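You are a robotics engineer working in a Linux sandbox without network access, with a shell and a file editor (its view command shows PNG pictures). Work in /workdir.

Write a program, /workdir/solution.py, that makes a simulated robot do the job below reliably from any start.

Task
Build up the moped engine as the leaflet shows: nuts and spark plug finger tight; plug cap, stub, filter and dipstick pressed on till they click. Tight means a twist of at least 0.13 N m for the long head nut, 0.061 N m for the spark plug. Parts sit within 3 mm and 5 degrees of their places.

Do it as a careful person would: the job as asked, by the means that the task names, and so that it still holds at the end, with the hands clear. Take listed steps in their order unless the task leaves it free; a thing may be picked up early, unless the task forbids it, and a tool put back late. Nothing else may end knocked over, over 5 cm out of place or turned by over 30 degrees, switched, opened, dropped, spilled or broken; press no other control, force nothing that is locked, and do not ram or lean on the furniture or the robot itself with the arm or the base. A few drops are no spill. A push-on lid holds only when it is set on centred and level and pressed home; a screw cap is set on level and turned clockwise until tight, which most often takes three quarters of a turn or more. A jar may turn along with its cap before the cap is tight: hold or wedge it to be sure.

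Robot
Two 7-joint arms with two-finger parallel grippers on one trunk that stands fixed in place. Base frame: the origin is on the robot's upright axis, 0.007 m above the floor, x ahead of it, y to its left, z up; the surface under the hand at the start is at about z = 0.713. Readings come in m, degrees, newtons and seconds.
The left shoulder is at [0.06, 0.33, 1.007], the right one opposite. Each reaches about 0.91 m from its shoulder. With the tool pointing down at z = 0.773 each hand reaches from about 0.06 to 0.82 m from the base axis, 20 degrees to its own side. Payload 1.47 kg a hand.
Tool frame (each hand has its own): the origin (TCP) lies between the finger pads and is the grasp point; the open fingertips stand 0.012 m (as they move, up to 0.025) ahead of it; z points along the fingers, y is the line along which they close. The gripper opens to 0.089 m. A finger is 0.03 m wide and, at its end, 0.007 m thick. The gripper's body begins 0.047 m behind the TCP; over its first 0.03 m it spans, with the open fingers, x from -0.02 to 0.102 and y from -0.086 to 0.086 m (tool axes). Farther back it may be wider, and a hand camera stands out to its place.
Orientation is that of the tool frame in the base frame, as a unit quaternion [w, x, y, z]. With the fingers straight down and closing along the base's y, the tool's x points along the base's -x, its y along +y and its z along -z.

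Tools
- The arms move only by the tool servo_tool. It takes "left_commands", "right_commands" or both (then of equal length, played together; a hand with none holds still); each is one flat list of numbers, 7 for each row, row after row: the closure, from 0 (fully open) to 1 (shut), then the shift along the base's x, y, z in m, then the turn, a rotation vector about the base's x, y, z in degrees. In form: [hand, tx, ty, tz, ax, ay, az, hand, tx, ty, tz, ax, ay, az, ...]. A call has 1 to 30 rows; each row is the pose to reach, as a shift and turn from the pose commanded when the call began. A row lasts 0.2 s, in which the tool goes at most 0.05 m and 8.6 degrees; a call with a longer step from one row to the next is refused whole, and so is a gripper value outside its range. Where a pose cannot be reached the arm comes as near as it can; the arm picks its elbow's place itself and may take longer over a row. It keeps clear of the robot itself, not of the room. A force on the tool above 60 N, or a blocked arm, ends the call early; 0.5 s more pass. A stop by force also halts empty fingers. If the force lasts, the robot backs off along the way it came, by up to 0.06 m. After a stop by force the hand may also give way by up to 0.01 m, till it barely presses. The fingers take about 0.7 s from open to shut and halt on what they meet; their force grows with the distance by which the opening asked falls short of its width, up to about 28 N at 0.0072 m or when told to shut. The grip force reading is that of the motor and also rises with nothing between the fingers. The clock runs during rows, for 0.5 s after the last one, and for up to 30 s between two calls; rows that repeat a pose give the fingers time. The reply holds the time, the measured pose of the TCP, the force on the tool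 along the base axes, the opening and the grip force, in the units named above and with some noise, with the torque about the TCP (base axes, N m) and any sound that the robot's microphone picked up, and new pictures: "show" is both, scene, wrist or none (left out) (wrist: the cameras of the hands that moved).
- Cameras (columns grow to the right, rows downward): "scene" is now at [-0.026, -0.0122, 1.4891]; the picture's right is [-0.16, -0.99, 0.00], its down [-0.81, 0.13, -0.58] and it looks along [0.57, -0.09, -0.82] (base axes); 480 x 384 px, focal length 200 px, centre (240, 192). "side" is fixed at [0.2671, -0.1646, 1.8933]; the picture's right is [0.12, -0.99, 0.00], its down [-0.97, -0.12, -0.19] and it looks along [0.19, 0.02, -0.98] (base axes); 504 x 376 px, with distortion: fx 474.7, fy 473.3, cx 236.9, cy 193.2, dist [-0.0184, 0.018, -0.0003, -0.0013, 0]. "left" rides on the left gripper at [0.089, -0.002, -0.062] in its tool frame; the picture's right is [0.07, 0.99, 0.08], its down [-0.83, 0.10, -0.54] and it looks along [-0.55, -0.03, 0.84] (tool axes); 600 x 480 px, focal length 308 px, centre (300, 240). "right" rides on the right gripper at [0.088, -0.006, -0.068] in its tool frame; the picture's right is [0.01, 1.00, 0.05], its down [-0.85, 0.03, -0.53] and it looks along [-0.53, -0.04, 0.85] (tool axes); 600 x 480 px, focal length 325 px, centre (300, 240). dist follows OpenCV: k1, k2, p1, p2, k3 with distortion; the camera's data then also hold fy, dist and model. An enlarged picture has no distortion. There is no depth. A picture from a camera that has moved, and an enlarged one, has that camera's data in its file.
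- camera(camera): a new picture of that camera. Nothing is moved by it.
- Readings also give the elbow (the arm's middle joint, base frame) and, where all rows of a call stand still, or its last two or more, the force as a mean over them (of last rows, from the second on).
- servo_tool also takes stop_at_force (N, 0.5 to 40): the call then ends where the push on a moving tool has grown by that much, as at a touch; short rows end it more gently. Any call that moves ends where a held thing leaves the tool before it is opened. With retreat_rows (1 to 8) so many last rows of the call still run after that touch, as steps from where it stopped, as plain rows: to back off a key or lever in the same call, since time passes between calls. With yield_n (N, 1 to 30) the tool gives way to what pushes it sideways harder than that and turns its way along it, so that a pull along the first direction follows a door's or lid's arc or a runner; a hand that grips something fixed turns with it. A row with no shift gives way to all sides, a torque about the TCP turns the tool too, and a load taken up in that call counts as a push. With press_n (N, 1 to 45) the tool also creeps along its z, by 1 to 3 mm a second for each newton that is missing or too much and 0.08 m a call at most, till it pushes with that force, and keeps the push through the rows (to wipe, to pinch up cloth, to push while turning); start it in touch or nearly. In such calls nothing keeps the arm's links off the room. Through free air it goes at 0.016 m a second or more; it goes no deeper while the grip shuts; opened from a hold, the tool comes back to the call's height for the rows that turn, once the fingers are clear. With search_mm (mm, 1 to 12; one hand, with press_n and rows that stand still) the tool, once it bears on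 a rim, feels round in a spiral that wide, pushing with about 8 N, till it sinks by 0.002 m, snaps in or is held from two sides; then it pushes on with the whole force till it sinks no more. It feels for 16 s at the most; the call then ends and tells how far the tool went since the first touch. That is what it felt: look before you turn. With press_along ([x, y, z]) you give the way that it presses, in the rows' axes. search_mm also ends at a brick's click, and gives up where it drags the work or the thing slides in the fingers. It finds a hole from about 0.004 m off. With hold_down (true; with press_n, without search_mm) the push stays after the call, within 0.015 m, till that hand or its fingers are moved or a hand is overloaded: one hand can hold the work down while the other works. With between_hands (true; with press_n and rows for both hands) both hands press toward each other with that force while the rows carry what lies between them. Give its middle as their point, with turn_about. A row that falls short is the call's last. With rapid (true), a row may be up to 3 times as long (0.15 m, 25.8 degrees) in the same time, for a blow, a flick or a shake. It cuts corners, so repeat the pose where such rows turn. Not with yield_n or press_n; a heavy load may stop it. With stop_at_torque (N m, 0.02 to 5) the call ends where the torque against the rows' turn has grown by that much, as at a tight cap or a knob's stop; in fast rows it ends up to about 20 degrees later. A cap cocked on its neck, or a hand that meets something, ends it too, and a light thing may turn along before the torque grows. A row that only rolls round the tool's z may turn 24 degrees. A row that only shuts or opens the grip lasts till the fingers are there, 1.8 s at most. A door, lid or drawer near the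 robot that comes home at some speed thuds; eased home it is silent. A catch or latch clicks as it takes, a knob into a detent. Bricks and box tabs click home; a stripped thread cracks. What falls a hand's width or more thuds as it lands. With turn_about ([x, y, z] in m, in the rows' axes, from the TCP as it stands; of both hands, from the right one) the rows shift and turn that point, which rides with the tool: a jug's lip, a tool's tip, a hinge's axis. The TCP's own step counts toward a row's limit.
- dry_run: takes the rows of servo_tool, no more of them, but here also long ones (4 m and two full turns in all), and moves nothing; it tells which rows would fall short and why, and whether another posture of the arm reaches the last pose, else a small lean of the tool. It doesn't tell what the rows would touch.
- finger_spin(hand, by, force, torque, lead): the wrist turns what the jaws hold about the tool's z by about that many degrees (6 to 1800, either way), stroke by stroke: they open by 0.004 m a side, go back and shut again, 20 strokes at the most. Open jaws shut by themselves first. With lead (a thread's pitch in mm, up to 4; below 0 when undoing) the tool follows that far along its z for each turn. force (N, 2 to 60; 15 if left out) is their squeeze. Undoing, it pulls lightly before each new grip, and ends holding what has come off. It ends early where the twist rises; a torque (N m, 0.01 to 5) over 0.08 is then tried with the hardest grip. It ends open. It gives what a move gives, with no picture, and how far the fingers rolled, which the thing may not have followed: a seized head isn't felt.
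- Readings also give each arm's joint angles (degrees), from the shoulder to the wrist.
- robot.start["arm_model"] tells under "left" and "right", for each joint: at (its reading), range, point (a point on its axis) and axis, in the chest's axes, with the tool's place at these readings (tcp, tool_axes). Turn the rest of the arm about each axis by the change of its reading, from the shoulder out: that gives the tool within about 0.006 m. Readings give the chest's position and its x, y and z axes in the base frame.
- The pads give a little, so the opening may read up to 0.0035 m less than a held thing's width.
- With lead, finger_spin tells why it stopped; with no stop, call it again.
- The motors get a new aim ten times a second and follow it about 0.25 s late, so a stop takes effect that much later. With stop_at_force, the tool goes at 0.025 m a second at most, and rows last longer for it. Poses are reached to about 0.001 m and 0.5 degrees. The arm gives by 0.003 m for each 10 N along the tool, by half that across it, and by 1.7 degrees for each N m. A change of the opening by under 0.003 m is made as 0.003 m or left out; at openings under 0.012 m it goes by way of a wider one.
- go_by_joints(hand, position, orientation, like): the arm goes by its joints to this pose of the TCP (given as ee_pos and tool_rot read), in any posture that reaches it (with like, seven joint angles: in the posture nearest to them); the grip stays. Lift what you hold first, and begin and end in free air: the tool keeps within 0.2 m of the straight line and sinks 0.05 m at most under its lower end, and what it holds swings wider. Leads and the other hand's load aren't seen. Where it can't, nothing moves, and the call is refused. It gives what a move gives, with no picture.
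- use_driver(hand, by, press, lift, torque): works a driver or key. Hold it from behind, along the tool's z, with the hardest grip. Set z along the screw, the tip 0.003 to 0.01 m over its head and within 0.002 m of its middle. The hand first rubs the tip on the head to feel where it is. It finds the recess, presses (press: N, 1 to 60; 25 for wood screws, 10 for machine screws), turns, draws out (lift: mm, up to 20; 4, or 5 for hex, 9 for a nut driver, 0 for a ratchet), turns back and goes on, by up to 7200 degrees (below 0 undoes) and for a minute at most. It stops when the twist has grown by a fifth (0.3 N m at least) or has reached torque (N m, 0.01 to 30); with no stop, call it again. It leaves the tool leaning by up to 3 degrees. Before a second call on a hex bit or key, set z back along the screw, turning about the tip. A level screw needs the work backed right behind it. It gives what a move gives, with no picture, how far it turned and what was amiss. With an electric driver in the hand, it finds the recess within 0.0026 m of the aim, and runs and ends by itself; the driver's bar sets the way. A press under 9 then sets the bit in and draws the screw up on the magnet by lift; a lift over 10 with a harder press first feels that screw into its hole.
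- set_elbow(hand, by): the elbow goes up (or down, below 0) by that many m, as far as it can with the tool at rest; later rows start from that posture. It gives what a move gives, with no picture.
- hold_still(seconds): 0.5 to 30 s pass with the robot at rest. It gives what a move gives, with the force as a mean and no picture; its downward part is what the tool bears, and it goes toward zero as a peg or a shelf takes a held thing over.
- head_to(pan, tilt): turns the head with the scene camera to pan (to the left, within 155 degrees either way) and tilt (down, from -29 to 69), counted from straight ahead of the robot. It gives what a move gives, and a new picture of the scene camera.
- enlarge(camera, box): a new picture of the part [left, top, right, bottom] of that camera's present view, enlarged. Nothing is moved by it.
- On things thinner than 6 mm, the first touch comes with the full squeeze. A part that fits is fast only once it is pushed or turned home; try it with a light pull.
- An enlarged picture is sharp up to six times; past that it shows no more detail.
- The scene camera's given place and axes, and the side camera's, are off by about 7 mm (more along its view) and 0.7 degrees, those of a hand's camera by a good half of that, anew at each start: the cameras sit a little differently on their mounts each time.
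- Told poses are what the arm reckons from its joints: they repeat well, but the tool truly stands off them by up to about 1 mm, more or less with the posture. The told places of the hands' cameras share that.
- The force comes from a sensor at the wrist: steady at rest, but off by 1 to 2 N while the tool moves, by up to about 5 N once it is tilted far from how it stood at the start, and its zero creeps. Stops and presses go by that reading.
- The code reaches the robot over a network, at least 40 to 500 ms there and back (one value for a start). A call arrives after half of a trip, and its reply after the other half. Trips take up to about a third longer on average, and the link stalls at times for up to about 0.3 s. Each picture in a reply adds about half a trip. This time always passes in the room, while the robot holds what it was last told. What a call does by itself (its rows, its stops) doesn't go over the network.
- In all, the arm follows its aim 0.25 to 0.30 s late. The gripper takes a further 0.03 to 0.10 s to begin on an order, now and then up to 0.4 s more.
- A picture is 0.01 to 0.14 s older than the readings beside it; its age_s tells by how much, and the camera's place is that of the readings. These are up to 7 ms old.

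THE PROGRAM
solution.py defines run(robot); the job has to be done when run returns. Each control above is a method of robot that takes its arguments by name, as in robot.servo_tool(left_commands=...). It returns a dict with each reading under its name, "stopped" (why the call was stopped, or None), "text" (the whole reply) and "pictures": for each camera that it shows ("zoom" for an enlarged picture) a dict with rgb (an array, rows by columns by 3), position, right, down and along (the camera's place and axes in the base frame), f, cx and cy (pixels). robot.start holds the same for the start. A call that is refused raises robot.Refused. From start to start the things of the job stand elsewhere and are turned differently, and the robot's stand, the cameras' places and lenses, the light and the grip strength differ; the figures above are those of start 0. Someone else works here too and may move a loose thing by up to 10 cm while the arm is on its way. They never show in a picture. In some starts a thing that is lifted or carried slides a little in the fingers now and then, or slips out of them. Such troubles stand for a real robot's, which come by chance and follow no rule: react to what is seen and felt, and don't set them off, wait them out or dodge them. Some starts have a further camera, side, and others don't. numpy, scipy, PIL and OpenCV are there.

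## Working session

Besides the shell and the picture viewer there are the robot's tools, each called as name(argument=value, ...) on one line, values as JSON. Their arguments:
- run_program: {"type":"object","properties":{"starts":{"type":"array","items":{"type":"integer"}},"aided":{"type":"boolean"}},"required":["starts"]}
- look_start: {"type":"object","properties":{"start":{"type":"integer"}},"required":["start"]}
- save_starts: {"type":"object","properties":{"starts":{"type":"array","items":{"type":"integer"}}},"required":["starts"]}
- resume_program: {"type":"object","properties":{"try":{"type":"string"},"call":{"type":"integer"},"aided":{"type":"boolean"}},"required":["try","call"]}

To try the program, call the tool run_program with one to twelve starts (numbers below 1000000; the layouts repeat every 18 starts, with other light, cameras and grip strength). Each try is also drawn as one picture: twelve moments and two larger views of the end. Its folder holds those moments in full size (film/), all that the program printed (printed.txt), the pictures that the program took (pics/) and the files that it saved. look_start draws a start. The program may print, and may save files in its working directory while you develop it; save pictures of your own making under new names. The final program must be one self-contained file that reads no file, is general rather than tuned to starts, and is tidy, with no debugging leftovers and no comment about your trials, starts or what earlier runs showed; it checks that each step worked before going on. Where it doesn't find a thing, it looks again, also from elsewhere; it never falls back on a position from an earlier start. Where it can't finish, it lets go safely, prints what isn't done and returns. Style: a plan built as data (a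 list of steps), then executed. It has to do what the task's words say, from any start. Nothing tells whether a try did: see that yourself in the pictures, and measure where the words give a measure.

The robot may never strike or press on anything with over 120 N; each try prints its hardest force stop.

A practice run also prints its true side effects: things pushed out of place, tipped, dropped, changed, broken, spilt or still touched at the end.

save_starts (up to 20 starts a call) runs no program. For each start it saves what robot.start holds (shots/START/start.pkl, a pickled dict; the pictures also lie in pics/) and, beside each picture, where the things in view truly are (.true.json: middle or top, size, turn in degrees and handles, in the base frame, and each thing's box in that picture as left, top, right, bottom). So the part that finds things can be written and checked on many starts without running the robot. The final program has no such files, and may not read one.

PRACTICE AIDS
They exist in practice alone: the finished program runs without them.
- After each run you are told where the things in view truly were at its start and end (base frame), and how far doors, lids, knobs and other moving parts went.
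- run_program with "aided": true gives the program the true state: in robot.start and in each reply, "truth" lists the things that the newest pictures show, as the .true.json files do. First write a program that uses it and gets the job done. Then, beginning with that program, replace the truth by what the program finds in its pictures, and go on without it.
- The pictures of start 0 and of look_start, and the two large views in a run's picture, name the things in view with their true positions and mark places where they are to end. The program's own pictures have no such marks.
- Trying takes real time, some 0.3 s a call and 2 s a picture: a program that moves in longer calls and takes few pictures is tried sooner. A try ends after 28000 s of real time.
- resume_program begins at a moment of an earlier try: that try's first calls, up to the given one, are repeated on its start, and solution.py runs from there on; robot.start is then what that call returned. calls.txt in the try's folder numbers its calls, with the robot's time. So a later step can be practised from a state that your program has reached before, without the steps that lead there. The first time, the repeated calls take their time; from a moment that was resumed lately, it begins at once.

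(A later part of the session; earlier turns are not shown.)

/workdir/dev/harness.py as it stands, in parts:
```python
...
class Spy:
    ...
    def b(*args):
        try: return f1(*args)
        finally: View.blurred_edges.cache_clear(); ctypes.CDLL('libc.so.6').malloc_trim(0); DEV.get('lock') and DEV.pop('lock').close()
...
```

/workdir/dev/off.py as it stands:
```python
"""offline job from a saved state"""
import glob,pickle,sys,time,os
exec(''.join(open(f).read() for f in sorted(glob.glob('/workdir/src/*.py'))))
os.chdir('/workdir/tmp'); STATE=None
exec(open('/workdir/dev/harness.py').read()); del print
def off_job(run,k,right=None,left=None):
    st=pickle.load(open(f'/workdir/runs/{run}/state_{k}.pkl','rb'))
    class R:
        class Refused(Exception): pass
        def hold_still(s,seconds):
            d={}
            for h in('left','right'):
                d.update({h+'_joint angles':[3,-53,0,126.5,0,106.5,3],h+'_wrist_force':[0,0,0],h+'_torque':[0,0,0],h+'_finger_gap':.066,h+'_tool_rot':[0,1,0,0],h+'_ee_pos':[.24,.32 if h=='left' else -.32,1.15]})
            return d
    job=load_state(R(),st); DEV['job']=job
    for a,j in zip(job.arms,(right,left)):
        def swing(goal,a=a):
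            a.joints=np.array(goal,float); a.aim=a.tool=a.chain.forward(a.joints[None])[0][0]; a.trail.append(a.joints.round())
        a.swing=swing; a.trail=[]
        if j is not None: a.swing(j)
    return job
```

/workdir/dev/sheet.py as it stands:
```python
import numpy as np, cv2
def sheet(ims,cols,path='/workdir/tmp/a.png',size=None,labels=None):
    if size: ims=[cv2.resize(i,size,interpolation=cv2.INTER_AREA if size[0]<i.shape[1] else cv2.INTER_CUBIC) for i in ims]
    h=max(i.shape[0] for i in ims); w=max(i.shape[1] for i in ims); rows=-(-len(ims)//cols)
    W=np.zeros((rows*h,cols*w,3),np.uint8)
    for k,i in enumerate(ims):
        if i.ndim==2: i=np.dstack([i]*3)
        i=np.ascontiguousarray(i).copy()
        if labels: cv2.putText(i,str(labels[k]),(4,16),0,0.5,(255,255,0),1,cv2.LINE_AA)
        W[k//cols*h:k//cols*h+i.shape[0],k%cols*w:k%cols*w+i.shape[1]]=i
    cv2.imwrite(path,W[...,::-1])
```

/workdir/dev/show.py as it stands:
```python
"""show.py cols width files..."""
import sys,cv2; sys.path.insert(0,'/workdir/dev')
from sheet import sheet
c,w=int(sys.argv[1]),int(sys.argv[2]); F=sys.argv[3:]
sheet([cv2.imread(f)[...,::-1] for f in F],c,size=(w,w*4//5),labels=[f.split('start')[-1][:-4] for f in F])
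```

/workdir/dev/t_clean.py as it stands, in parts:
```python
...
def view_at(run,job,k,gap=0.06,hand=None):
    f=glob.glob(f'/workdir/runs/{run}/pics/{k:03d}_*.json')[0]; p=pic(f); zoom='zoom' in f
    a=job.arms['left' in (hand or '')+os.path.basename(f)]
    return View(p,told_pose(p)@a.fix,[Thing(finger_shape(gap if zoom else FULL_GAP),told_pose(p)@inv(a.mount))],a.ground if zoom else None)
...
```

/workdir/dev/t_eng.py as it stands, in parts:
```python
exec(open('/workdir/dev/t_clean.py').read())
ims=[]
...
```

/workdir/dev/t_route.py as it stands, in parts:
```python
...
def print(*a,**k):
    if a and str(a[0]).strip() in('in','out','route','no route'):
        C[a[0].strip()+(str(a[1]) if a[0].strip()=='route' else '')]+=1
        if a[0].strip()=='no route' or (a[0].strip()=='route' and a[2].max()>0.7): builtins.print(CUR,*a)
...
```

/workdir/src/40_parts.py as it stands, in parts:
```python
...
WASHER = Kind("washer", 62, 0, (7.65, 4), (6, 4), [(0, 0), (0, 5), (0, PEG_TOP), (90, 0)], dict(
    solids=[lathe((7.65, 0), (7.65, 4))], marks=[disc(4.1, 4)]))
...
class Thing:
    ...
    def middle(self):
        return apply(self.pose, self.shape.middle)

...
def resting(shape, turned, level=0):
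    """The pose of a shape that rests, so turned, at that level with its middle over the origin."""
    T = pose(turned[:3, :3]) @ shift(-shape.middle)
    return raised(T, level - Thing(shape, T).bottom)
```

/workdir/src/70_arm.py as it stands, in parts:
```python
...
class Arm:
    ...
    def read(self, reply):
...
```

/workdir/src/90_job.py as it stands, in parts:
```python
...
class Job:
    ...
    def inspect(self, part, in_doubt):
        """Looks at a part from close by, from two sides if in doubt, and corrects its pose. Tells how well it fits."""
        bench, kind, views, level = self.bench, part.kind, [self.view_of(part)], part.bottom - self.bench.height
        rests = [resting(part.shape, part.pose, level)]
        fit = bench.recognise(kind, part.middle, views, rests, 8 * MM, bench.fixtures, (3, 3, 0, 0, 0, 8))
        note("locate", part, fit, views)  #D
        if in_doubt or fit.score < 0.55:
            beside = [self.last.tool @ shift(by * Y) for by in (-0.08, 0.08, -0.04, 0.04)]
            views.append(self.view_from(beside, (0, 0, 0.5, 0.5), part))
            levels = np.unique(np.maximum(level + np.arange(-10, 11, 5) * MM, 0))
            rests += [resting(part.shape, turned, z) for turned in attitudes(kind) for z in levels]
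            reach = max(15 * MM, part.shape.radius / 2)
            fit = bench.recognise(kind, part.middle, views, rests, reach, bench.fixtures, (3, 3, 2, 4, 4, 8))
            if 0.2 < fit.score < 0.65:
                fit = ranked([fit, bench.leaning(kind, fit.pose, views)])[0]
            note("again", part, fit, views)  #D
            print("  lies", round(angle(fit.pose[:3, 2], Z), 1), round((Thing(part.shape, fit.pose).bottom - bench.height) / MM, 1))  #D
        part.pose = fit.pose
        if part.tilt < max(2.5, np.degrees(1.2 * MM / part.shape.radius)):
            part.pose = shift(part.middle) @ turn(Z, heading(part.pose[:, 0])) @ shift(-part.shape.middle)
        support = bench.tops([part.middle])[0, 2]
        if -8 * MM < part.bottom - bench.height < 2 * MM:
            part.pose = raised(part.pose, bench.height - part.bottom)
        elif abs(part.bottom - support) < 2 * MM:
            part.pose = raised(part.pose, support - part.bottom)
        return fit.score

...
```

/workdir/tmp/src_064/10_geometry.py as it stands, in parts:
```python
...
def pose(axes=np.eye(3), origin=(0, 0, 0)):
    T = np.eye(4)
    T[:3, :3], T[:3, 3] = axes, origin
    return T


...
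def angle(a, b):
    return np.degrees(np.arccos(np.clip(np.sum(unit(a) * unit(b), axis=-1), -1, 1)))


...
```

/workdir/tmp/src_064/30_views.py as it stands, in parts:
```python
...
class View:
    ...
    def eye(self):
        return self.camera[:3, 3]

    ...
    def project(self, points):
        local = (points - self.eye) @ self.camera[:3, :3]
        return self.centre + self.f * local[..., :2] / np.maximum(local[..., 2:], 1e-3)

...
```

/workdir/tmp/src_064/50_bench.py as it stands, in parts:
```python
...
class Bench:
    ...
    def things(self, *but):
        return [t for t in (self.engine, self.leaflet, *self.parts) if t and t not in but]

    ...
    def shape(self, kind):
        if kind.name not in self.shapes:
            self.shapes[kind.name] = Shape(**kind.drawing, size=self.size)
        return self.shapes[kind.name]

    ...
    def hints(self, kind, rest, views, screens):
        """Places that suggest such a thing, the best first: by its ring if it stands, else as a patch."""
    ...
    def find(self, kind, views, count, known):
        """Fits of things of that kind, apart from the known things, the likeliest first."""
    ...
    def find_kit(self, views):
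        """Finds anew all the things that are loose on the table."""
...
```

View /workdir/tmp/a.png

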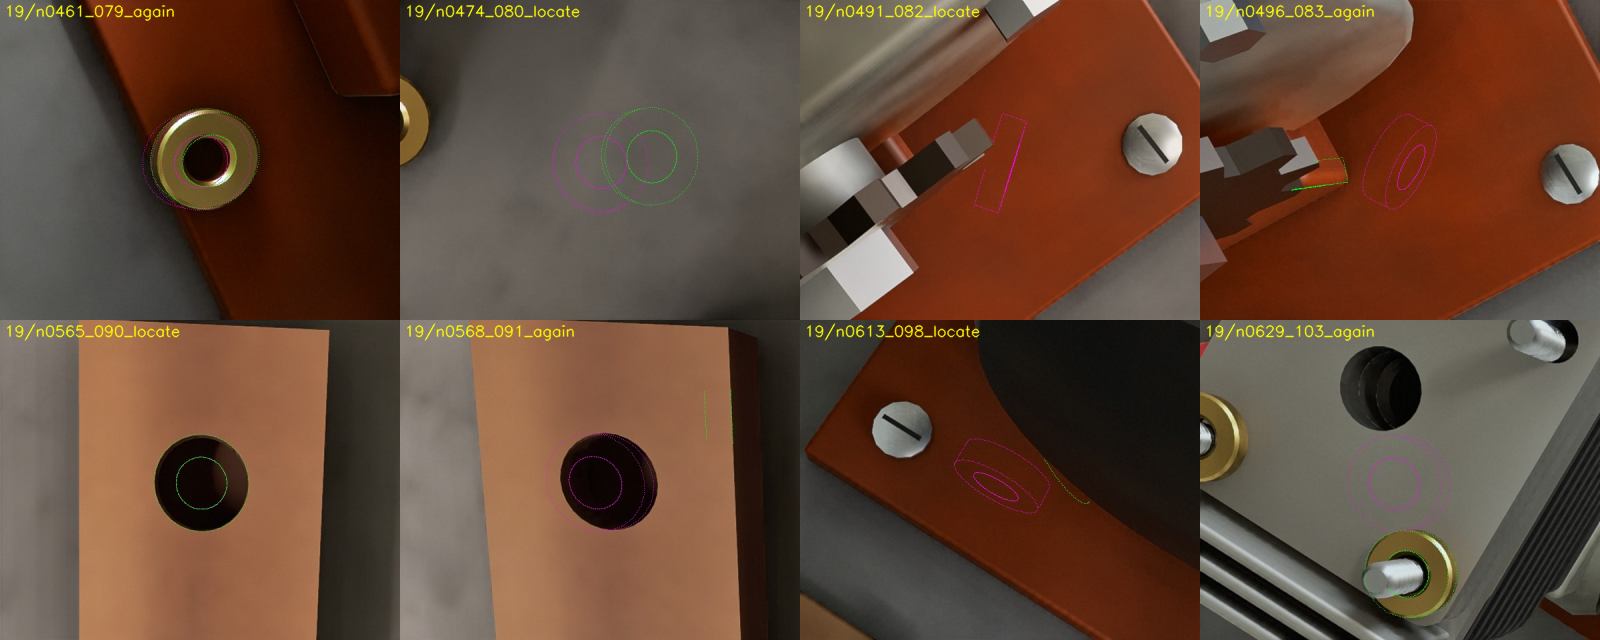

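```bash
cd /workdir && ls runs/065_start19 | grep -v '^n0' | head -20; ls runs/065_start19/pics | wc -l; ls runs/065_start19/pics | grep -v zoom | grep png | tail -n 45 | tr '\n' ' '; sed -n '/^46[5-9] \|^47[0-2] /p' runs/065_start19/spy.txt | cut -c1-260; cat dev/sv.py
```

```text
log.txt
pics
printed.txt
solution.py
spy.txt
state_0.pkl
state_1.pkl
state_2.pkl
state_3.pkl
state_4.pkl
state_5.pkl
state_6.pkl
state_7.pkl
344
388_left.png 390_left.png 392_left.png 394_left.png 407_right.png 410_right.png 413_right.png 438_right.png 441_right.png 443_right.png 445_right.png 448_right.png 450_right.png 452_right.png 454_right.png 460_left.png 464_left.png 466_left.png 468_left.png 470_left.png 473_left.png 475_left.png 477_left.png 537_right.png 540_right.png 543_right.png 584_right.png 587_right.png 589_right.png 591_right.png 593_right.png 595_right.png 597_right.png 599_right.png 604_left.png 607_left.png 610_left.png 612_left.png 614_left.png 616_left.png 618_left.png 620_left.png 661_right.png 665_right.png 669_left.png 465 1012.8 servo_tool {'right_commands': ([1.0, 0.0, 0.0, 0.0, -0.0, -0.0, 0.0], 1)} -> {'ee_pos': [0.5118, -0.0783, 0.8036], 'tool_rot': [-0.214, 0.171, 0.961, 0.039], 'wrist_force': [0.1, 0.5, 0.2], 'mean force': [0.0, 0.46, 0.18], 'torque': [-0.09, -0.02, 0
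466 1015.7 servo_tool {'stop_at_force': 4, 'right_commands': ([1.0, -0.0202, 0.0073, -0.0451, -0.0992, -0.0789, 0.1016], 10)} -> {'ee_pos': [0.4913, -0.0704, 0.759], 'tool_rot': [-0.214, 0.171, 0.961, 0.039], 'wrist_force': [0.1, 0.2, 0.3], 'torque': [-0.05, -
467 1017.5 servo_tool {'stop_at_force': 4, 'right_commands': ([1.0, 0.0, -0.0002, -0.0166, -0.0554, -0.0335, 0.0807], 7)} -> {'ee_pos': [0.4924, -0.0705, 0.7529], 'tool_rot': [-0.214, 0.171, 0.961, 0.039], 'wrist_force': [0.3, 0.3, 1.1], 'torque': [-0.06, -0.0
468 1021.8 servo_tool {'press_n': 5, 'press_along': [0, 0, -1], 'right_commands': ([1.0, 0.0492, 0.0087, -0.0, -0.0, 0.0, 0.0], 17)} -> {'ee_pos': [0.5399, -0.0618, 0.7437], 'tool_rot': [-0.216, 0.17, 0.961, 0.038], 'wrist_force': [-2.7, -0.6, 5.3], 'torque': 
469 1023.2 servo_tool {'stop_at_force': 15, 'right_commands': ([1.0, 0.0008, -0.0005, 0.0147, -0.0917, -0.319, 0.0584], 3)} -> {'ee_pos': [0.5412, -0.0629, 0.7561], 'tool_rot': [-0.212, 0.166, 0.962, 0.038], 'wrist_force': [0.0, 0.3, -0.1], 'torque': [-0.06, -
470 1026.3 servo_tool {'stop_at_force': 15, 'right_commands': ([1.0, 0.0193, -0.0066, 0.0476, -0.1074, 0.1633, -0.3846], 11)} -> {'ee_pos': [0.5607, -0.0691, 0.8042], 'tool_rot': [-0.21, 0.17, 0.962, 0.036], 'wrist_force': [-0.1, 0.2, 0.0], 'torque': [-0.05, -
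471 1028.9 servo_tool {'stop_at_force': 15, 'right_commands': ([1.0, 0.0, 0.0, 0.02, 0.0, 0.0, 0.0], 5)} -> {'ee_pos': [0.5607, -0.0691, 0.8246], 'tool_rot': [-0.21, 0.17, 0.962, 0.037], 'wrist_force': [0.1, 0.4, -0.1], 'torque': [-0.07, 0.01, 0.01], 'finger_g
472 1030.7 go_by_joints {'hand': 'right', 'position': [0.576, -0.118, 0.839], 'orientation': [-0.15, 0.492, 0.853, 0.087], 'like': [15.481, 28.671, 0.0, 100.455, 22.92, 58.234, -117.955]} -> {'ee_pos': [0.5759, -0.1186, 0.8392], 'tool_rot': [-0.152, 0.493, 0.8
"""survey views and bench of a run"""
exec(open('/workdir/dev/off.py').read())
import json
KINDS={k.name:k for k in globals().values() if isinstance(k,Kind)}
TRUE={'base gasket':'base gasket','cylinder barrel':'finned cylinder barrel','copper head gasket':'copper head gasket','cylinder head':'cylinder head','washer':'thick washer','head nut':'long head nut','spark plug':'spark plug','plug cap':'spark plug cap','intake stub':'intake stub','air filter':'air filter','dipstick':'oil dipstick','drilled block':'drilled wooden block','wooden cube':'dipstick block','peg board':'washer peg board','gasket rest':'gasket rest'}
def pic(f):
    d=json.load(open(f)); d['rgb']=cv2.imread(f[:-5]+'.png')[...,::-1].copy(); return d
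def run_views(run,job,files):
    V=[]
    for f in files:
        a=job.arms['left' in os.path.basename(f)]; p=pic(f)
        V.append(View(p,told_pose(p)@a.fix,[Thing(finger_shape(FULL_GAP),told_pose(p)@inv(a.mount))]))
    return V
def survey_of(run):
    job=off_job(run,0); F=sorted(glob.glob(f'/workdir/runs/{run}/pics/*.json'),key=lambda f:int(os.path.basename(f).split('_')[0]))
    F=F[:min(k for k,f in enumerate(F) if 'zoom' in f)]
    return job,run_views(run,job,[f for f in F if ('left' in f or 'right' in f) and '/000_' not in f])
def truth_of(run):
    s=int(run.split('start')[1])%18+18
    return pickle.load(open('/workdir/data/truths.pkl','rb'))[s]
RUNS=[r.split('/')[-2] for r in sorted(glob.glob('/workdir/runs/0*/state_0.pkl')) if r.split('/')[-2]>'025']
def load_note(f):
    d=pickle.load(open(f,'rb')); d['V']=[View(v,v['camera'],[Thing(finger_shape(round(v['gap'],4)),v['tool'])]) for v in d['views']]; return d
def arm_of(job,v): return min(job.arms,key=lambda a:norm(v.screens[0].pose@a.mount@a.fix-v.camera))
```

```bash
cd /workdir && cat > dev/t_w19.py <<'E'
exec(open('/workdir/dev/t_clean.py').read())
run='065_start19'; job=off_job(run,7); b=job.bench
V=[view_at(run,job,k) for k in (537,540,543)]
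V2=[view_at(run,job,k) for k in (438,441,443,445,448,450,452,454,460,464,466,468,470,473,475,477)]
t=time.time(); b.find_kit(V2); print('kit',time.time()-t)
for p in b.parts:
    if p not in b.mounted: print(p.kind.name,p.middle.round(3),round(p.tilt))
b.parts=[p for p in b.parts if p in b.mounted or p.kind is not WASHER]
for name,known in (('things',b.things()),('fixtures',b.fixtures)):
    print(name,b.hints(WASHER,resting(b.shape(WASHER),np.eye(4)),V,known)[:10,:2].round(3).tolist())
    print([(round(f.score,2),f.pose[:3,3].round(3),round(angle(f.pose[:3,2],Z))) for f in b.find(WASHER,V,2,known)[:4]])
ims=[]
for v in V:
    u,w=v.project(np.array([[0.525,-0.05,b.height]]))[0].astype(int); ims.append(cv2.resize(v.rgb[max(w-60,0):w+60,max(u-60,0):u+60],(400,400),interpolation=cv2.INTER_CUBIC))
sheet(ims,3)
E
OMP_NUM_THREADS=1 python dev/t_w19.py
```

```text
kit 39.2789626121521
gasket rest [0.309 0.132 0.725] 0
air filter [ 0.58  -0.102  0.74 ] 0
peg board [ 0.276 -0.277  0.725] 0
washer [ 0.281 -0.348  0.735] 0
drilled block [ 0.377 -0.264  0.725] 0
wooden cube [ 0.452 -0.357  0.735] 0
plug cap [0.548 0.093 0.727] 90
dipstick [ 0.25  -0.117  0.727] 90
spark plug [ 0.572 -0.01   0.726] 95
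intake stub [ 0.243 -0.037  0.732] 0
head nut [ 0.562 -0.231  0.723] 90
head nut [ 0.31  -0.018  0.723] 90
head nut [ 0.605 -0.21   0.723] 90
head nut [ 0.539 -0.175  0.723] 90
things [[0.51, -0.074], [0.193, -0.421], [0.251, -0.135], [0.208, -0.422], [0.464, -0.329], [0.261, -0.12], [0.21, -0.557], [0.385, -0.201], [0.194, -0.455], [0.185, 0.213]]
[(np.float64(0.74), array([ 0.509, -0.074,  0.721]), 0), (np.float64(0.38), array([ 0.263, -0.192,  0.721]), 0), (np.float64(0.2), array([ 0.193, -0.453,  0.716]), 0), (np.float64(0.0), array([ 0.19 , -0.422,  0.716]), 0)]
fixtures [[0.357, -0.233], [0.51, -0.074], [0.273, -0.249], [0.547, 0.078], [0.279, -0.297], [0.554, 0.122], [0.27, -0.2], [0.548, 0.002], [0.558, -0.004], [0.281, -0.345]]
[(np.float64(0.72), array([ 0.508, -0.073,  0.716]), 0), (np.float64(0.5), array([ 0.277, -0.299,  0.716]), 0), (np.float64(0.5), array([ 0.274, -0.25 ,  0.716]), 0), (np.float64(0.49), array([ 0.281, -0.348,  0.716]), 0)]
```

View /workdir/tmp/a.png

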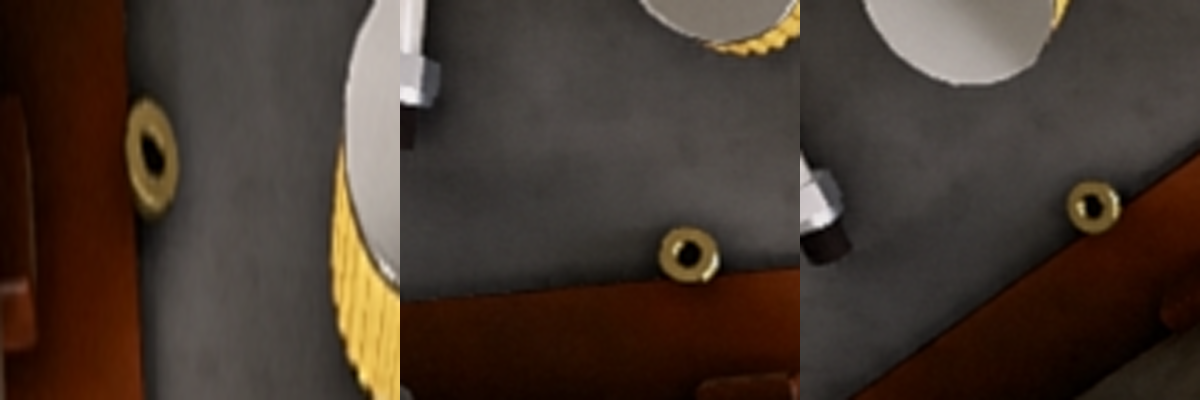

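```bash
cd /workdir && R=runs/065_start28; sed -n '/STEP 4/,/STEP 6/p' $R/log.txt | cut -c1-120 | grep -v -E "engine|after|_grip"; sed -n '/DROPPED 98/,/TROUBLE/p' $R/log.txt | cut -c1-140 | grep -v -E "^  (in|out) "; sed -n '/DROPPED/,$p' runs/065_start26/log.txt | grep -E "leads|Setb" | cut -c1-200;  python dev/show.py 4 400 $R/n0220*.jpg $R/n0223*.jpg $R/n023[0-9]*again.jpg $R/n0258*.jpg $R/n0262*.jpg $R/n027*again.jpg
```

```text
STEP 4 washer call 216 t 419.8 real 491
  n0220_042_locate 0.73 [-2.1 -2.5  0. ] 
  plan 0 (np.float64(0.22), 'left', 10, 10, array([ 3., -5., 11.]))
  n0223_043_hover 0.68 [-0.3 -0.1  0.1] 
  gripped 0.0 [ 0.7 -0.5  1.3]
Setback: the fingers did not get the washer.
  n0232_044_locate 0.09 [8.3 4.6 0. ] 
  n0235_045_again 0.80 [11.5  5.  -0.1] 
  lies 3.0 14.7
  plan 0 (np.float64(0.21), 'left', 10, 10, array([ 7., -7., 12.]))
  n0238_046_hover 0.69 [-0.1 -0.8  0. ] 
  gripped 15.4 [ 0.1  0.3 -2.9]
  low 3.0 felt [0.1 0.  3.1]
STEP 5 washer call 254 t 471.2 real 534
  n0258_052_locate 0.75 [8.  2.5 0. ] 
  plan 0 (np.float64(0.37), 'right', 10, 10, array([-5.,  0., 11.]))
  n0262_053_hover 0.66 [ 4.6  1.2 -0. ] 
  gripped 3.8 [-0.   0.4  0.6]
Setback: the fingers did not get the washer.
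  n0271_054_locate 0.32 [-9.5  9.5  0. ] 
  n0274_055_again 0.70 [-10.5   9.7  -4.6] 
  lies 41.0 6.1
  plan 0 (np.float64(0.78), 'right', 30, 11, array([ 1., 13.,  7.]))
  n0277_056_hover 0.80 [-0.  -2.8  0.3] 
  gripped 14.5 [-0.2  0.3  0.1]
  low 9.5 felt [ 0.1 -0.9  9.6]
STEP 6 washer call 293 t 526.4 real 585
  DROPPED 98 -51 90
Setback: dropped.
  n0383_079_locate 0.00 [-8.4 -8.4  0. ] 
  n0386_080_again 0.00 [-14.8 -13.5  12.1] 
  lies 88.0 6.8
  leads [(np.float64(0.51), array([ 0.494, -0.008,  0.722])), (np.float64(0.4), array([ 0.488, -0.167,  0.722])), (np.float64(0.37), array([
  n0401_081_locate 0.66 [-3.8 -0.3  0. ] 
  n0404_082_again 0.73 [-3.7 -0.3 -0.5] 
  lies 4.5 -1.0
  plan 0 None
Setback: there is no room for a hand.
  n0444_083_locate 0.15 [-0.8 -1.   0. ] 
  n0449_084_again 0.29 [ 16.1  -1.8 -12.2] 
  lies 76.1 -2.7
  leads [(np.float64(0.44), array([ 0.488, -0.21 ,  0.722])), (np.float64(0.43), array([ 0.487, -0.299,  0.722])), (np.float64(0.4), array([
  n0462_085_locate 0.39 [ 3.7 -3.1  0. ] 
  n0465_086_again 0.43 [16.4  4.8  4.3] 
  lies 88.6 7.9
  n0470_087_locate 0.42 [-4.6 -2.5  0. ] 
  n0473_088_again 0.54 [0.5 2.9 1.7] 
  lies 90.0 9.7
  plan 0 None
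  aside 45 0 0.41 right 42
  n0478_089_hover 0.58 [-0.1 -1.3  0. ] 
  [481] row 2 (right hand): F
  gripped 3.0 [-0.  -0.1  0.8]
Setback: the fingers did not get the washer.
  n0490_090_locate 0.29 [7.9 4.2 0. ] 
  n0493_091_again 0.53 [-0.7  1.5 -1.7] 
  lies 89.7 8.0
  n0496_092_locate 0.43 [-7.6 -6.4  0. ] 
  n0499_093_again 0.55 [-0.4  3.9 -0.8] 
  lies 88.4 7.1
  plan 0 None
  aside 45 0 1.44 left 42
  n0503_094_hover 0.29 [-1.1 -2.3  0. ] 
  [505] row 6 (left hand): F
Setback: the fingers did not get the washer.
  n0509_095_locate 0.42 [-1.3  1.8  0. ] 
  n0512_096_again 0.38 [ 2.1 -5.6  0.5] 
  lies 86.5 6.0
  n0515_097_locate 0.39 [-9.  -2.9  0. ] 
  n0518_098_again 0.36 [-0.1  1.3 -0.7] 
  lies 100.3 5.2
  leads [(np.float64(0.53), array([ 0.492, -0.004,  0.727])), (np.float64(0.38), array([0.493, 0.002, 0.738])), (np.float64(0.31), array([0.
  n0534_099_locate 0.20 [-7.1  4.4 -0. ] 
  n0539_100_again 0.24 [-11.4  -0.8  -5.1] 
  lies 85.9 158.5
  n0542_101_locate 0.34 [-2.5 -9.8  0. ] 
  n0545_102_again 0.74 [ -2.9 -10.7 -16.9] 
  lies 2.6 -1.2
  plan 0 None
Setback: there is no room for a hand.
  n0548_103_locate 0.79 [-0.1  1.   0. ] 
  n0551_104_again 0.79 [-0.2  0.8 -0.5] 
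  lies 3.3 -0.9
  plan 0 None
Setback: there is no room for a hand.
TROUBLE gave up [([0.49, -0.008, 0.721], 180), ([0.606, 0.054, 0.902], 0), ([0.651, 0.012, 0.902], 0), ([0.647, 0.057, 0.902], 0)]
Setback: dropped.
  leads [(np.float64(0.42), array([0.421, 0.382, 0.741])), (np.float64(0.37), array([0.44 , 0.302, 0.733])), (np.float64(0.36), array([0.437, 0.216, 0.733]))]
  leads [(np.float64(0.61), array([ 0.507, -0.166,  0.741])), (np.float64(0.28), array([ 0.452, -0.087,  0.73 ])), (np.float64(0.26), array([0.444, 0.248, 0.733]))]
Setback: no washer is to be seen.
  leads [(np.float64(0.42), array([ 0.413, -0.186,  0.725])), (np.float64(0.41), array([ 0.434, -0.142,  0.73 ])), (np.float64(0.38), array([ 0.509, -0.167,  0.73 ]))]
  leads [(np.float64(0.43), array([ 0.506, -0.166,  0.73 ])), (np.float64(0.4), array([ 0.39 , -0.226,  0.725])), (np.float64(0.39), array([ 0.435, -0.141,  0.73 ]))]
Setback: no washer is to be seen.
  leads [(np.float64(0.36), array([ 0.419, -0.181,  0.741])), (np.float64(0.36), array([ 0.44 , -0.14 ,  0.741])), (np.float64(0.33), array([ 0.463, -0.099,  0.741]))]
  leads [(np.float64(0.58), array([ 0.507, -0.168,  0.741])), (np.float64(0.39), array([ 0.415, -0.183,  0.73 ])), (np.float64(0.37), array([ 0.394, -0.225,  0.73 ]))]
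```

View /workdir/tmp/a.png

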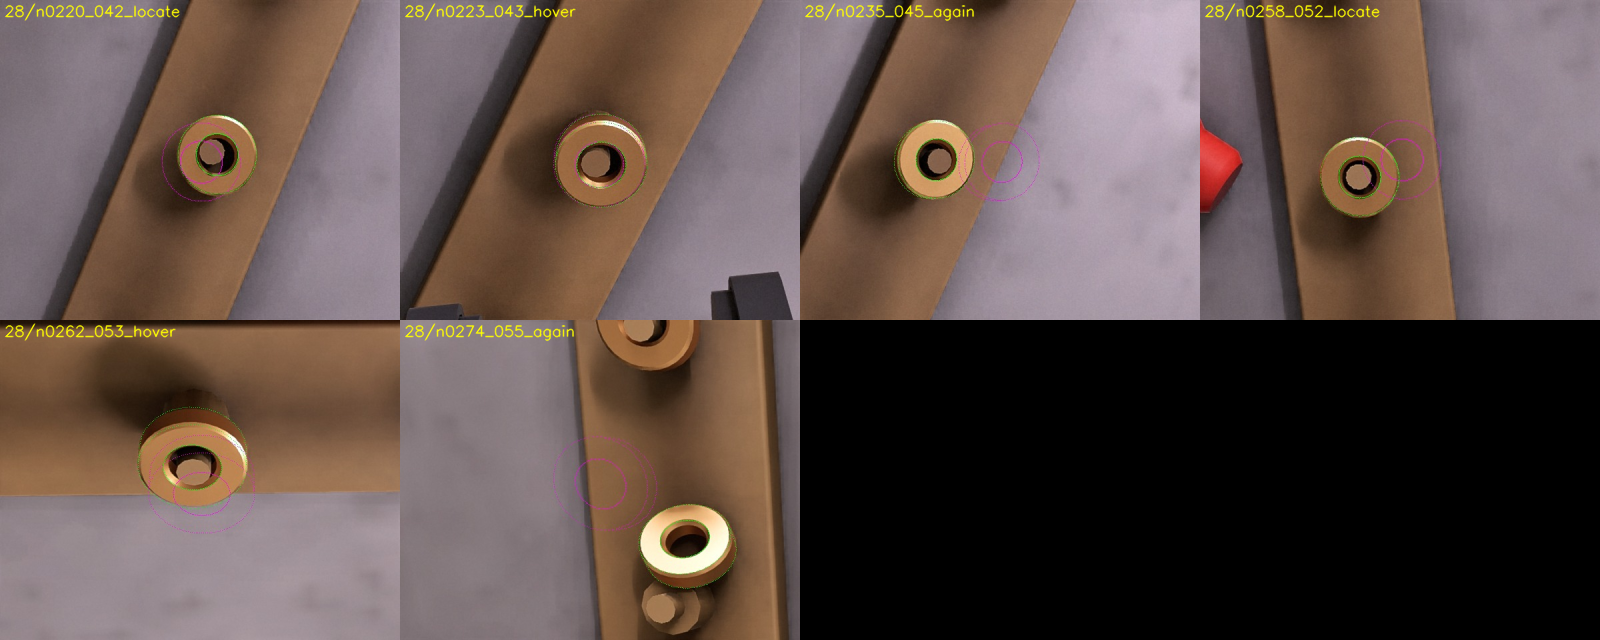

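```bash
cd /workdir && for r in runs/065_*; do head -n 5 $r/log.txt | grep -E "felt|camera|size|engine" | cut -c1-150 | tr '\n' ' '; echo; done; sed -n 1,40p runs/065_start28/log.txt | cut -c1-140; sed -n '/^4[4-9] \|^5[0-1] /p' runs/065_start28/spy.txt | cut -c1-330
```

```text
  felt engine 0.8   camera off -1.1   camera off -0.9 
  felt engine 0.6   camera off -0.8   camera off -0.7 
  felt engine 1.7   camera off -1.1   camera off -1.9 
  felt engine 1.3   camera off -2.0   camera off -1.1 
  felt engine 1.8   camera off -0.9   camera off -1.3 
  felt engine 1.3   camera off -2.6   camera off -1.9 
  [51] row 14 (right hand): F
  felt engine 1.3
  camera off -2.6
  camera off -1.9
survey 52 96.2 0.937 [0.6281 0.0314 0.7223] 21
STEP 0 base gasket call 52 t 96.2 real 187
  n0056_001_locate 0.97 [1.5 3.5 0. ] 
  plan 0 (np.float64(0.27), 'left', 0, 0, array([ 0., -0.,  2.]))
  n0060_002_hover 0.88 [ 0.  -3.3  0.8] 
  gripped 58.2 [0.1 0.3 0.7]
  [67] stopped (left hand): the held thing left the tool | heard: thud
Setback: the base gasket slipped out.
  n0072_003_locate -0.00 [7.5 4.6 0. ] 
  n0075_004_again 0.00 [-19.2  15.4   4.7] 
  lies 3.1 2.9
  leads [(np.float64(0.81), array([0.606, 0.218, 0.722])), (np.float64(0.79), array([0.606, 0.218, 0.729])), (np.float64(0.37), array([0.609
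  n0088_005_locate 0.95 [0.1 0.2 0. ] 
  n0091_006_again 0.92 [ 0.1  0.7 -0.9] 
  lies 1.4 -1.9
  plan 0 None
  plan 0 None
  plan 90 None
  plan 0 (np.float64(0.87), 'left', 42, 42, array([-28.,   0.,  15.]))
  in [ 0.  0. 10.]
  n0095_007_hover 0.94 [-0.3  1.4  0.4] 
  gripped 58.2 [ 0.6  0.4 -2.7]
  out [ 0.  0. 30.]
  n0103_008_grip 0.91 [ 0.5 -0.2  0.5] [ 0.5 -1.  -0.3]
  n0104_009_engine 0.78 [0.7 1.4 1.3] 
  low 56.0 felt [ 0.4 -0.4 56.3]
  n0108_010_grip 0.90 [-0.3  0.1  0.4] [0.1 1.4 0. ]
  n0114_011_engine 0.50 [ 0.5  1.9 -1.2] 
  n0116_012_engine 0.60 [ 0.4  1.8 -1.9] 
  [118] row 11 (left hand): F
  shoved 12 [ 0.  -0.1 35.9]
  shoved 20 [ 0.  -0.2 31. ]
  shoved 28 [0.5 0.4 0.9]
  eased [-1.7  1.8  1.4]
  n0127_013_engine 0.61 [ 0.6  2.8 -0.2] 
  n0127_014_after 0.60 [ 1.2  0.2 -0.2] 1.3
44 71.2 go_by_joints {'hand': 'left', 'position': [0.58, 0.03, 1.08], 'orientation': [-0.073, 0.893, 0.416, 0.157], 'like': [37.927, 24.575, 0.0, 68.357, -20.026, 86.524, 89.031]} -> {'ee_pos': [0.5798, 0.0304, 1.0792], 'tool_rot': [-0.072, 0.892, 0.418, 0.157], 'wrist_force': [-0.9, 0.3, 1.3], 'torque': [-0.08, -0.1, -0.05], 'f
45 71.2 camera {'camera': 'left'} -> {} {'taken': ''}
46 74.6 go_by_joints {'hand': 'left', 'position': [0.24, 0.32, 1.15], 'orientation': [0.0, 1.0, 0.0, 0.0], 'like': [3.19, -52.921, 0.0, 126.474, -0.0, 106.445, 3.164]} -> {'ee_pos': [0.2402, 0.3201, 1.1501], 'tool_rot': [0.001, 1.0, 0.001, 0.001], 'wrist_force': [-0.3, -0.2, 0.1], 'torque': [0.04, -0.05, 0.01], 'finger_gap': 0.0
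47 84.5 servo_tool {'right_commands': ([1.0, 0.0, 0.0, 0.0, -0.0, -0.0, 0.0], 1)} -> {'ee_pos': [0.2399, -0.3203, 1.15], 'tool_rot': [-0.002, 1.0, 0.0, -0.001], 'wrist_force': [0.2, 0.1, -0.3], 'mean force': [0.37, 0.07, -0.28], 'torque': [-0.03, 0.02, 0.01], 'finger_gap': 0.0, 'grasp_force': 23.1, 'joint angles': [3.1, -52.9, -
48 87.0 go_by_joints {'hand': 'right', 'position': [0.638, -0.074, 0.879], 'orientation': [-0.0, 0.966, 0.259, 0.0], 'like': [23.888, 36.166, 0.0, 80.923, 0.005, 62.919, -6.08]} -> {'ee_pos': [0.6375, -0.0735, 0.878], 'tool_rot': [0.0, 0.966, 0.26, 0.001], 'wrist_force': [-0.1, 0.0, -0.6], 'torque': [-0.01, -0.02, 0.0], 'finger_
49 87.8 servo_tool {'right_commands': ([1.0, 0.0, 0.0, 0.0, -0.0, -0.0, -0.0], 1)} -> {'ee_pos': [0.6371, -0.0734, 0.8789], 'tool_rot': [0.0, 0.966, 0.26, 0.0], 'wrist_force': [0.6, 0.2, -0.1], 'mean force': [0.47, 0.08, -0.09], 'torque': [-0.03, 0.09, 0.0], 'finger_gap': 0.0, 'grasp_force': 22.9, 'joint angles': [22.3, 36.2, 2.
50 90.2 servo_tool {'stop_at_force': 15, 'right_commands': ([1.0, 0.0002, -0.0004, -0.0409, -0.0071, 0.0266, -0.0822], 9)} -> {'ee_pos': [0.6374, -0.0744, 0.838], 'tool_rot': [0.0, 0.966, 0.26, 0.0], 'wrist_force': [0.4, 0.1, 0.0], 'torque': [-0.01, 0.06, 0.01], 'finger_gap': 0.0, 'grasp_force': 22.1, 'joint angles': [22.2, 38.9
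51 93.6 servo_tool {'stop_at_force': 3, 'right_commands': ([1.0, 0.0, 0.0002, -0.0181, -0.0, 0.0, -0.0514], 23)} -> {'ee_pos': [0.6376, -0.0742, 0.8301], 'tool_rot': [0.0, 0.966, 0.26, 0.0], 'wrist_force': [-0.1, 0.1, 0.6], 'torque': [-0.05, 0.02, 0.01], 'finger_gap': 0.0, 'grasp_force': 22.7, 'joint angles': [22.2, 39.5, 2.3, 8
```

```bash
cd /workdir && cat runs/05[48]_*/printed.txt runs/06[02]_*/printed.txt | cut -c1-70 | sort | uniq -c | sort -rn | head -30; for f in runs/0[3-6]*/log.txt; do awk -v f=$f '/^STEP/{w=($3=="washer"); first=1} /gripped/{if(w&&first){print $2}; first=0} /Setback/{first=0}' $f; done | awk '{n++; if($1<12)m++} END{print n,m}';  for f in runs/0[3-6]*/log.txt; do awk -v f=$f '/^STEP/{w=($3=="washer"); first=1} /_grip /{if(w&&first){gsub(/[\[\]]/," "); print $5,$7}; first=0} /Setback/{first=0}' $f; done > tmp/wz.txt; python -c "
import numpy as np; a=np.loadtxt('/workdir/tmp/wz.txt'); print(len(a),np.percentile(a,[0,1,5,25,50,75,95,99,100],axis=0).T)"
```

```text
     23 The engine is built up.
     11 Setback: there is no room for a hand.
      6 Setback: the fingers did not get the washer.
      5 Setback: the fingers did not get the head nut.
      4 Setback: the head nut is not on its seat.
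      4 Setback: no head nut is to be seen.
      2 Setback: the right arm has no free way.
      2 Setback: the left arm found no way.
      2 Setback: the head nut slipped out.
      2 Setback: the head nut is not tight.
      2 Setback: the head nut does not go on.
      2 Setback: the fingers did not get the dipstick.
      1 Traceback (most recent call last):
      1 Stopped: there is no room for a hand. Not done: head nut, spark plug, 
      1 Setback: the washer slipped out.
      1 Setback: the spark plug slipped out.
      1 Setback: the left arm has no free way.
      1 Setback: the intake stub does not go on.
      1 Setback: the head nut has been moved.
      1 Setback: the fingers did not get the cylinder barrel.
      1 Setback: the dipstick has been moved.
      1 Setback: the cylinder barrel slipped out.
      1 Setback: the cylinder barrel has been moved.
      1 Setback: the copper head gasket slipped out.
      1 Setback: the base gasket slipped out.
      1 <run_path>.Trouble: the place is out of the left arm's reach
      1   File "solution.py", line 2121, in run
      1   File "solution.py", line 2116, in b
      1   File "solution.py", line 2093, in begin
      1   File "solution.py", line 2007, in persist
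172 2
137 [[-10.7    -1.1    -0.92   -0.4    -0.1     0.3     1.02    1.728   2.8  ]
 [ -0.4     0.672   1.2     2.5     2.8     3.      3.3     3.464   3.6  ]]
```

```bash
cd /workdir && ls runs/065_start26/pics | grep -v zoom | grep png | tail -n 24 | tr '\n' ' '; ls runs/065_start28/pics | grep -v zoom | grep png | tail -n 24 | tr '\n' ' '; A=$(ls runs/065_start26/pics/*.png | grep -v zoom | sed -n '22,27p'); B=$(ls runs/065_start28/pics/*.png | grep -v zoom | sed -n '26,27p'); python dev/show.py 3 520 runs/065_start28/n0551*.jpg $B $A
```

```text
581_left.png 583_left.png 585_left.png 588_left.png 590_left.png 617_left.png 621_right.png 624_right.png 659_right.png 661_right.png 663_right.png 665_right.png 667_right.png 670_right.png 672_right.png 674_right.png 679_left.png 682_left.png 684_left.png 686_left.png 688_left.png 690_left.png 692_left.png 694_left.png 459_right.png 461_right.png 463_right.png 465_right.png 467_right.png 472_left.png 474_left.png 476_left.png 478_left.png 480_left.png 483_left.png 485_left.png 499_right.png 502_right.png 505_right.png 572_right.png 576_left.png 579_left.png 603_scene.png 849_right.png 853_right.png 855_right.png 857_right.png 859_right.png 
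```

View /workdir/tmp/a.png

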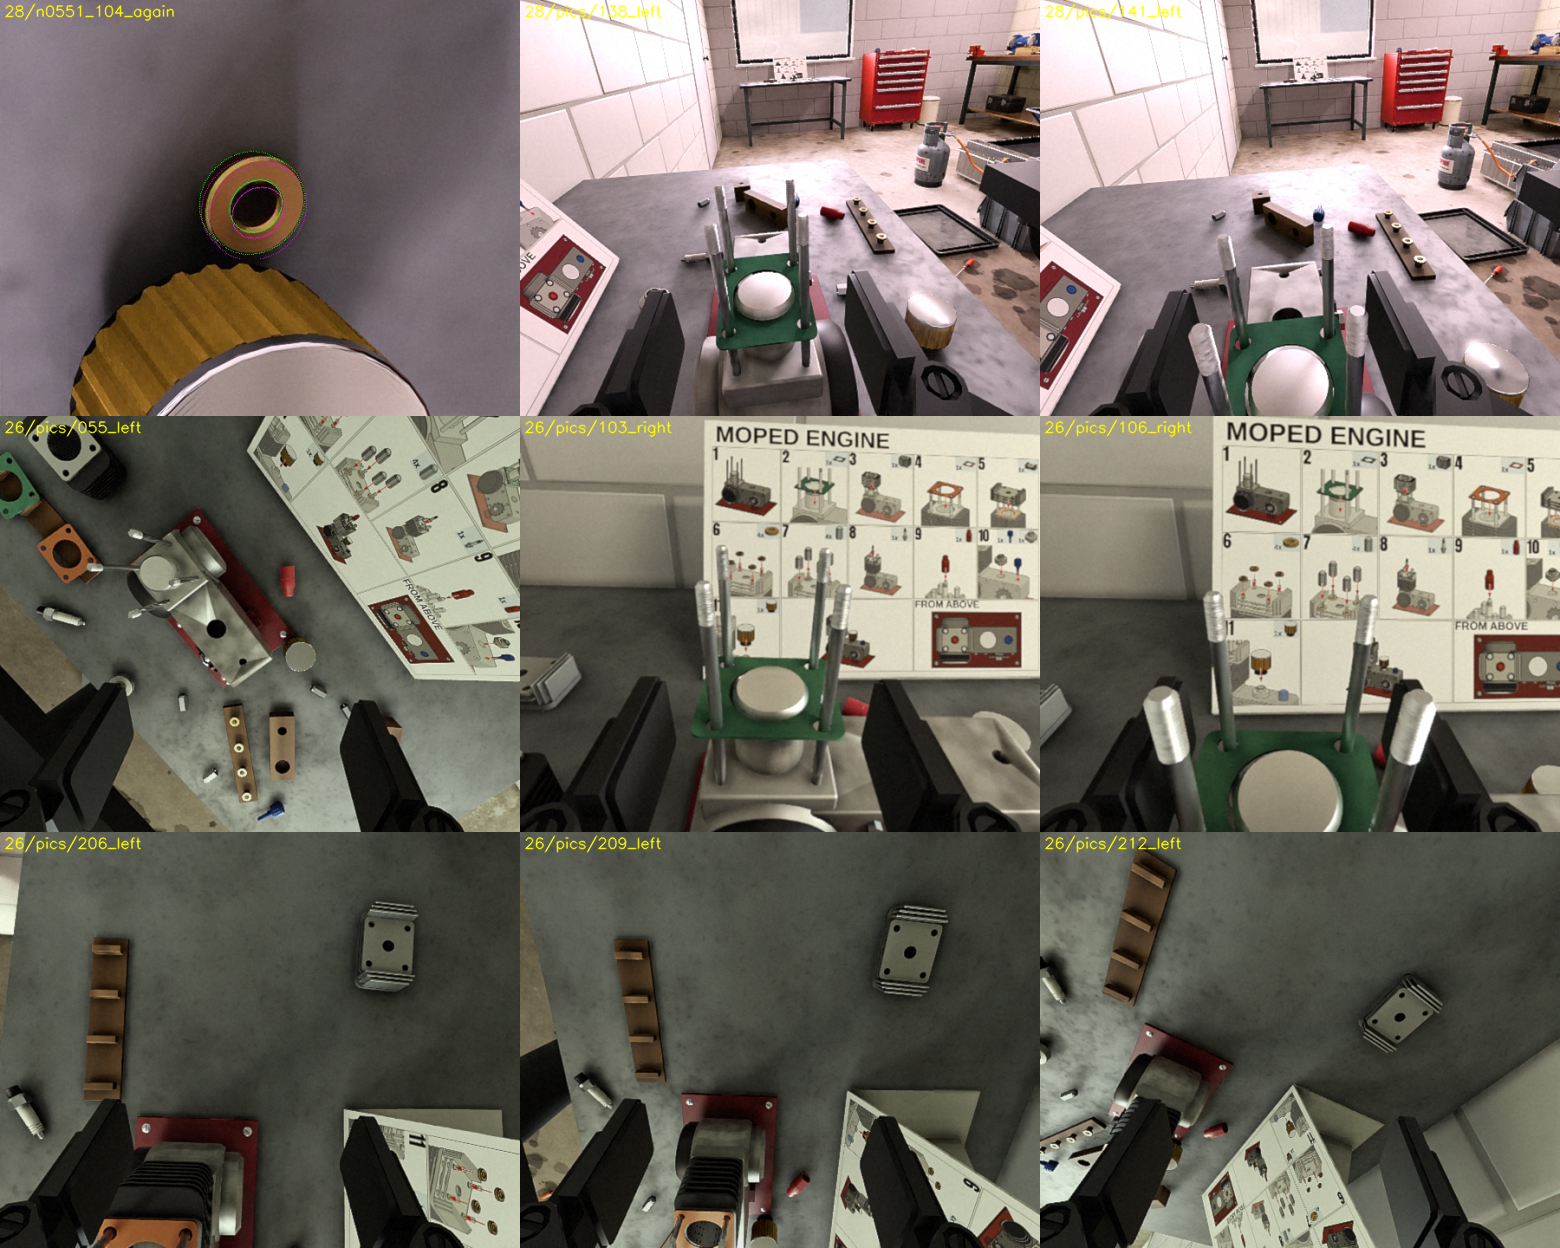

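```bash
cd /workdir && P=runs/065_start26/pics; python dev/show.py 3 600 $P/679_left.png $P/682_left.png $P/688_left.png $P/690_left.png $P/692_left.png $P/694_left.png
```

```text
(no output)
```

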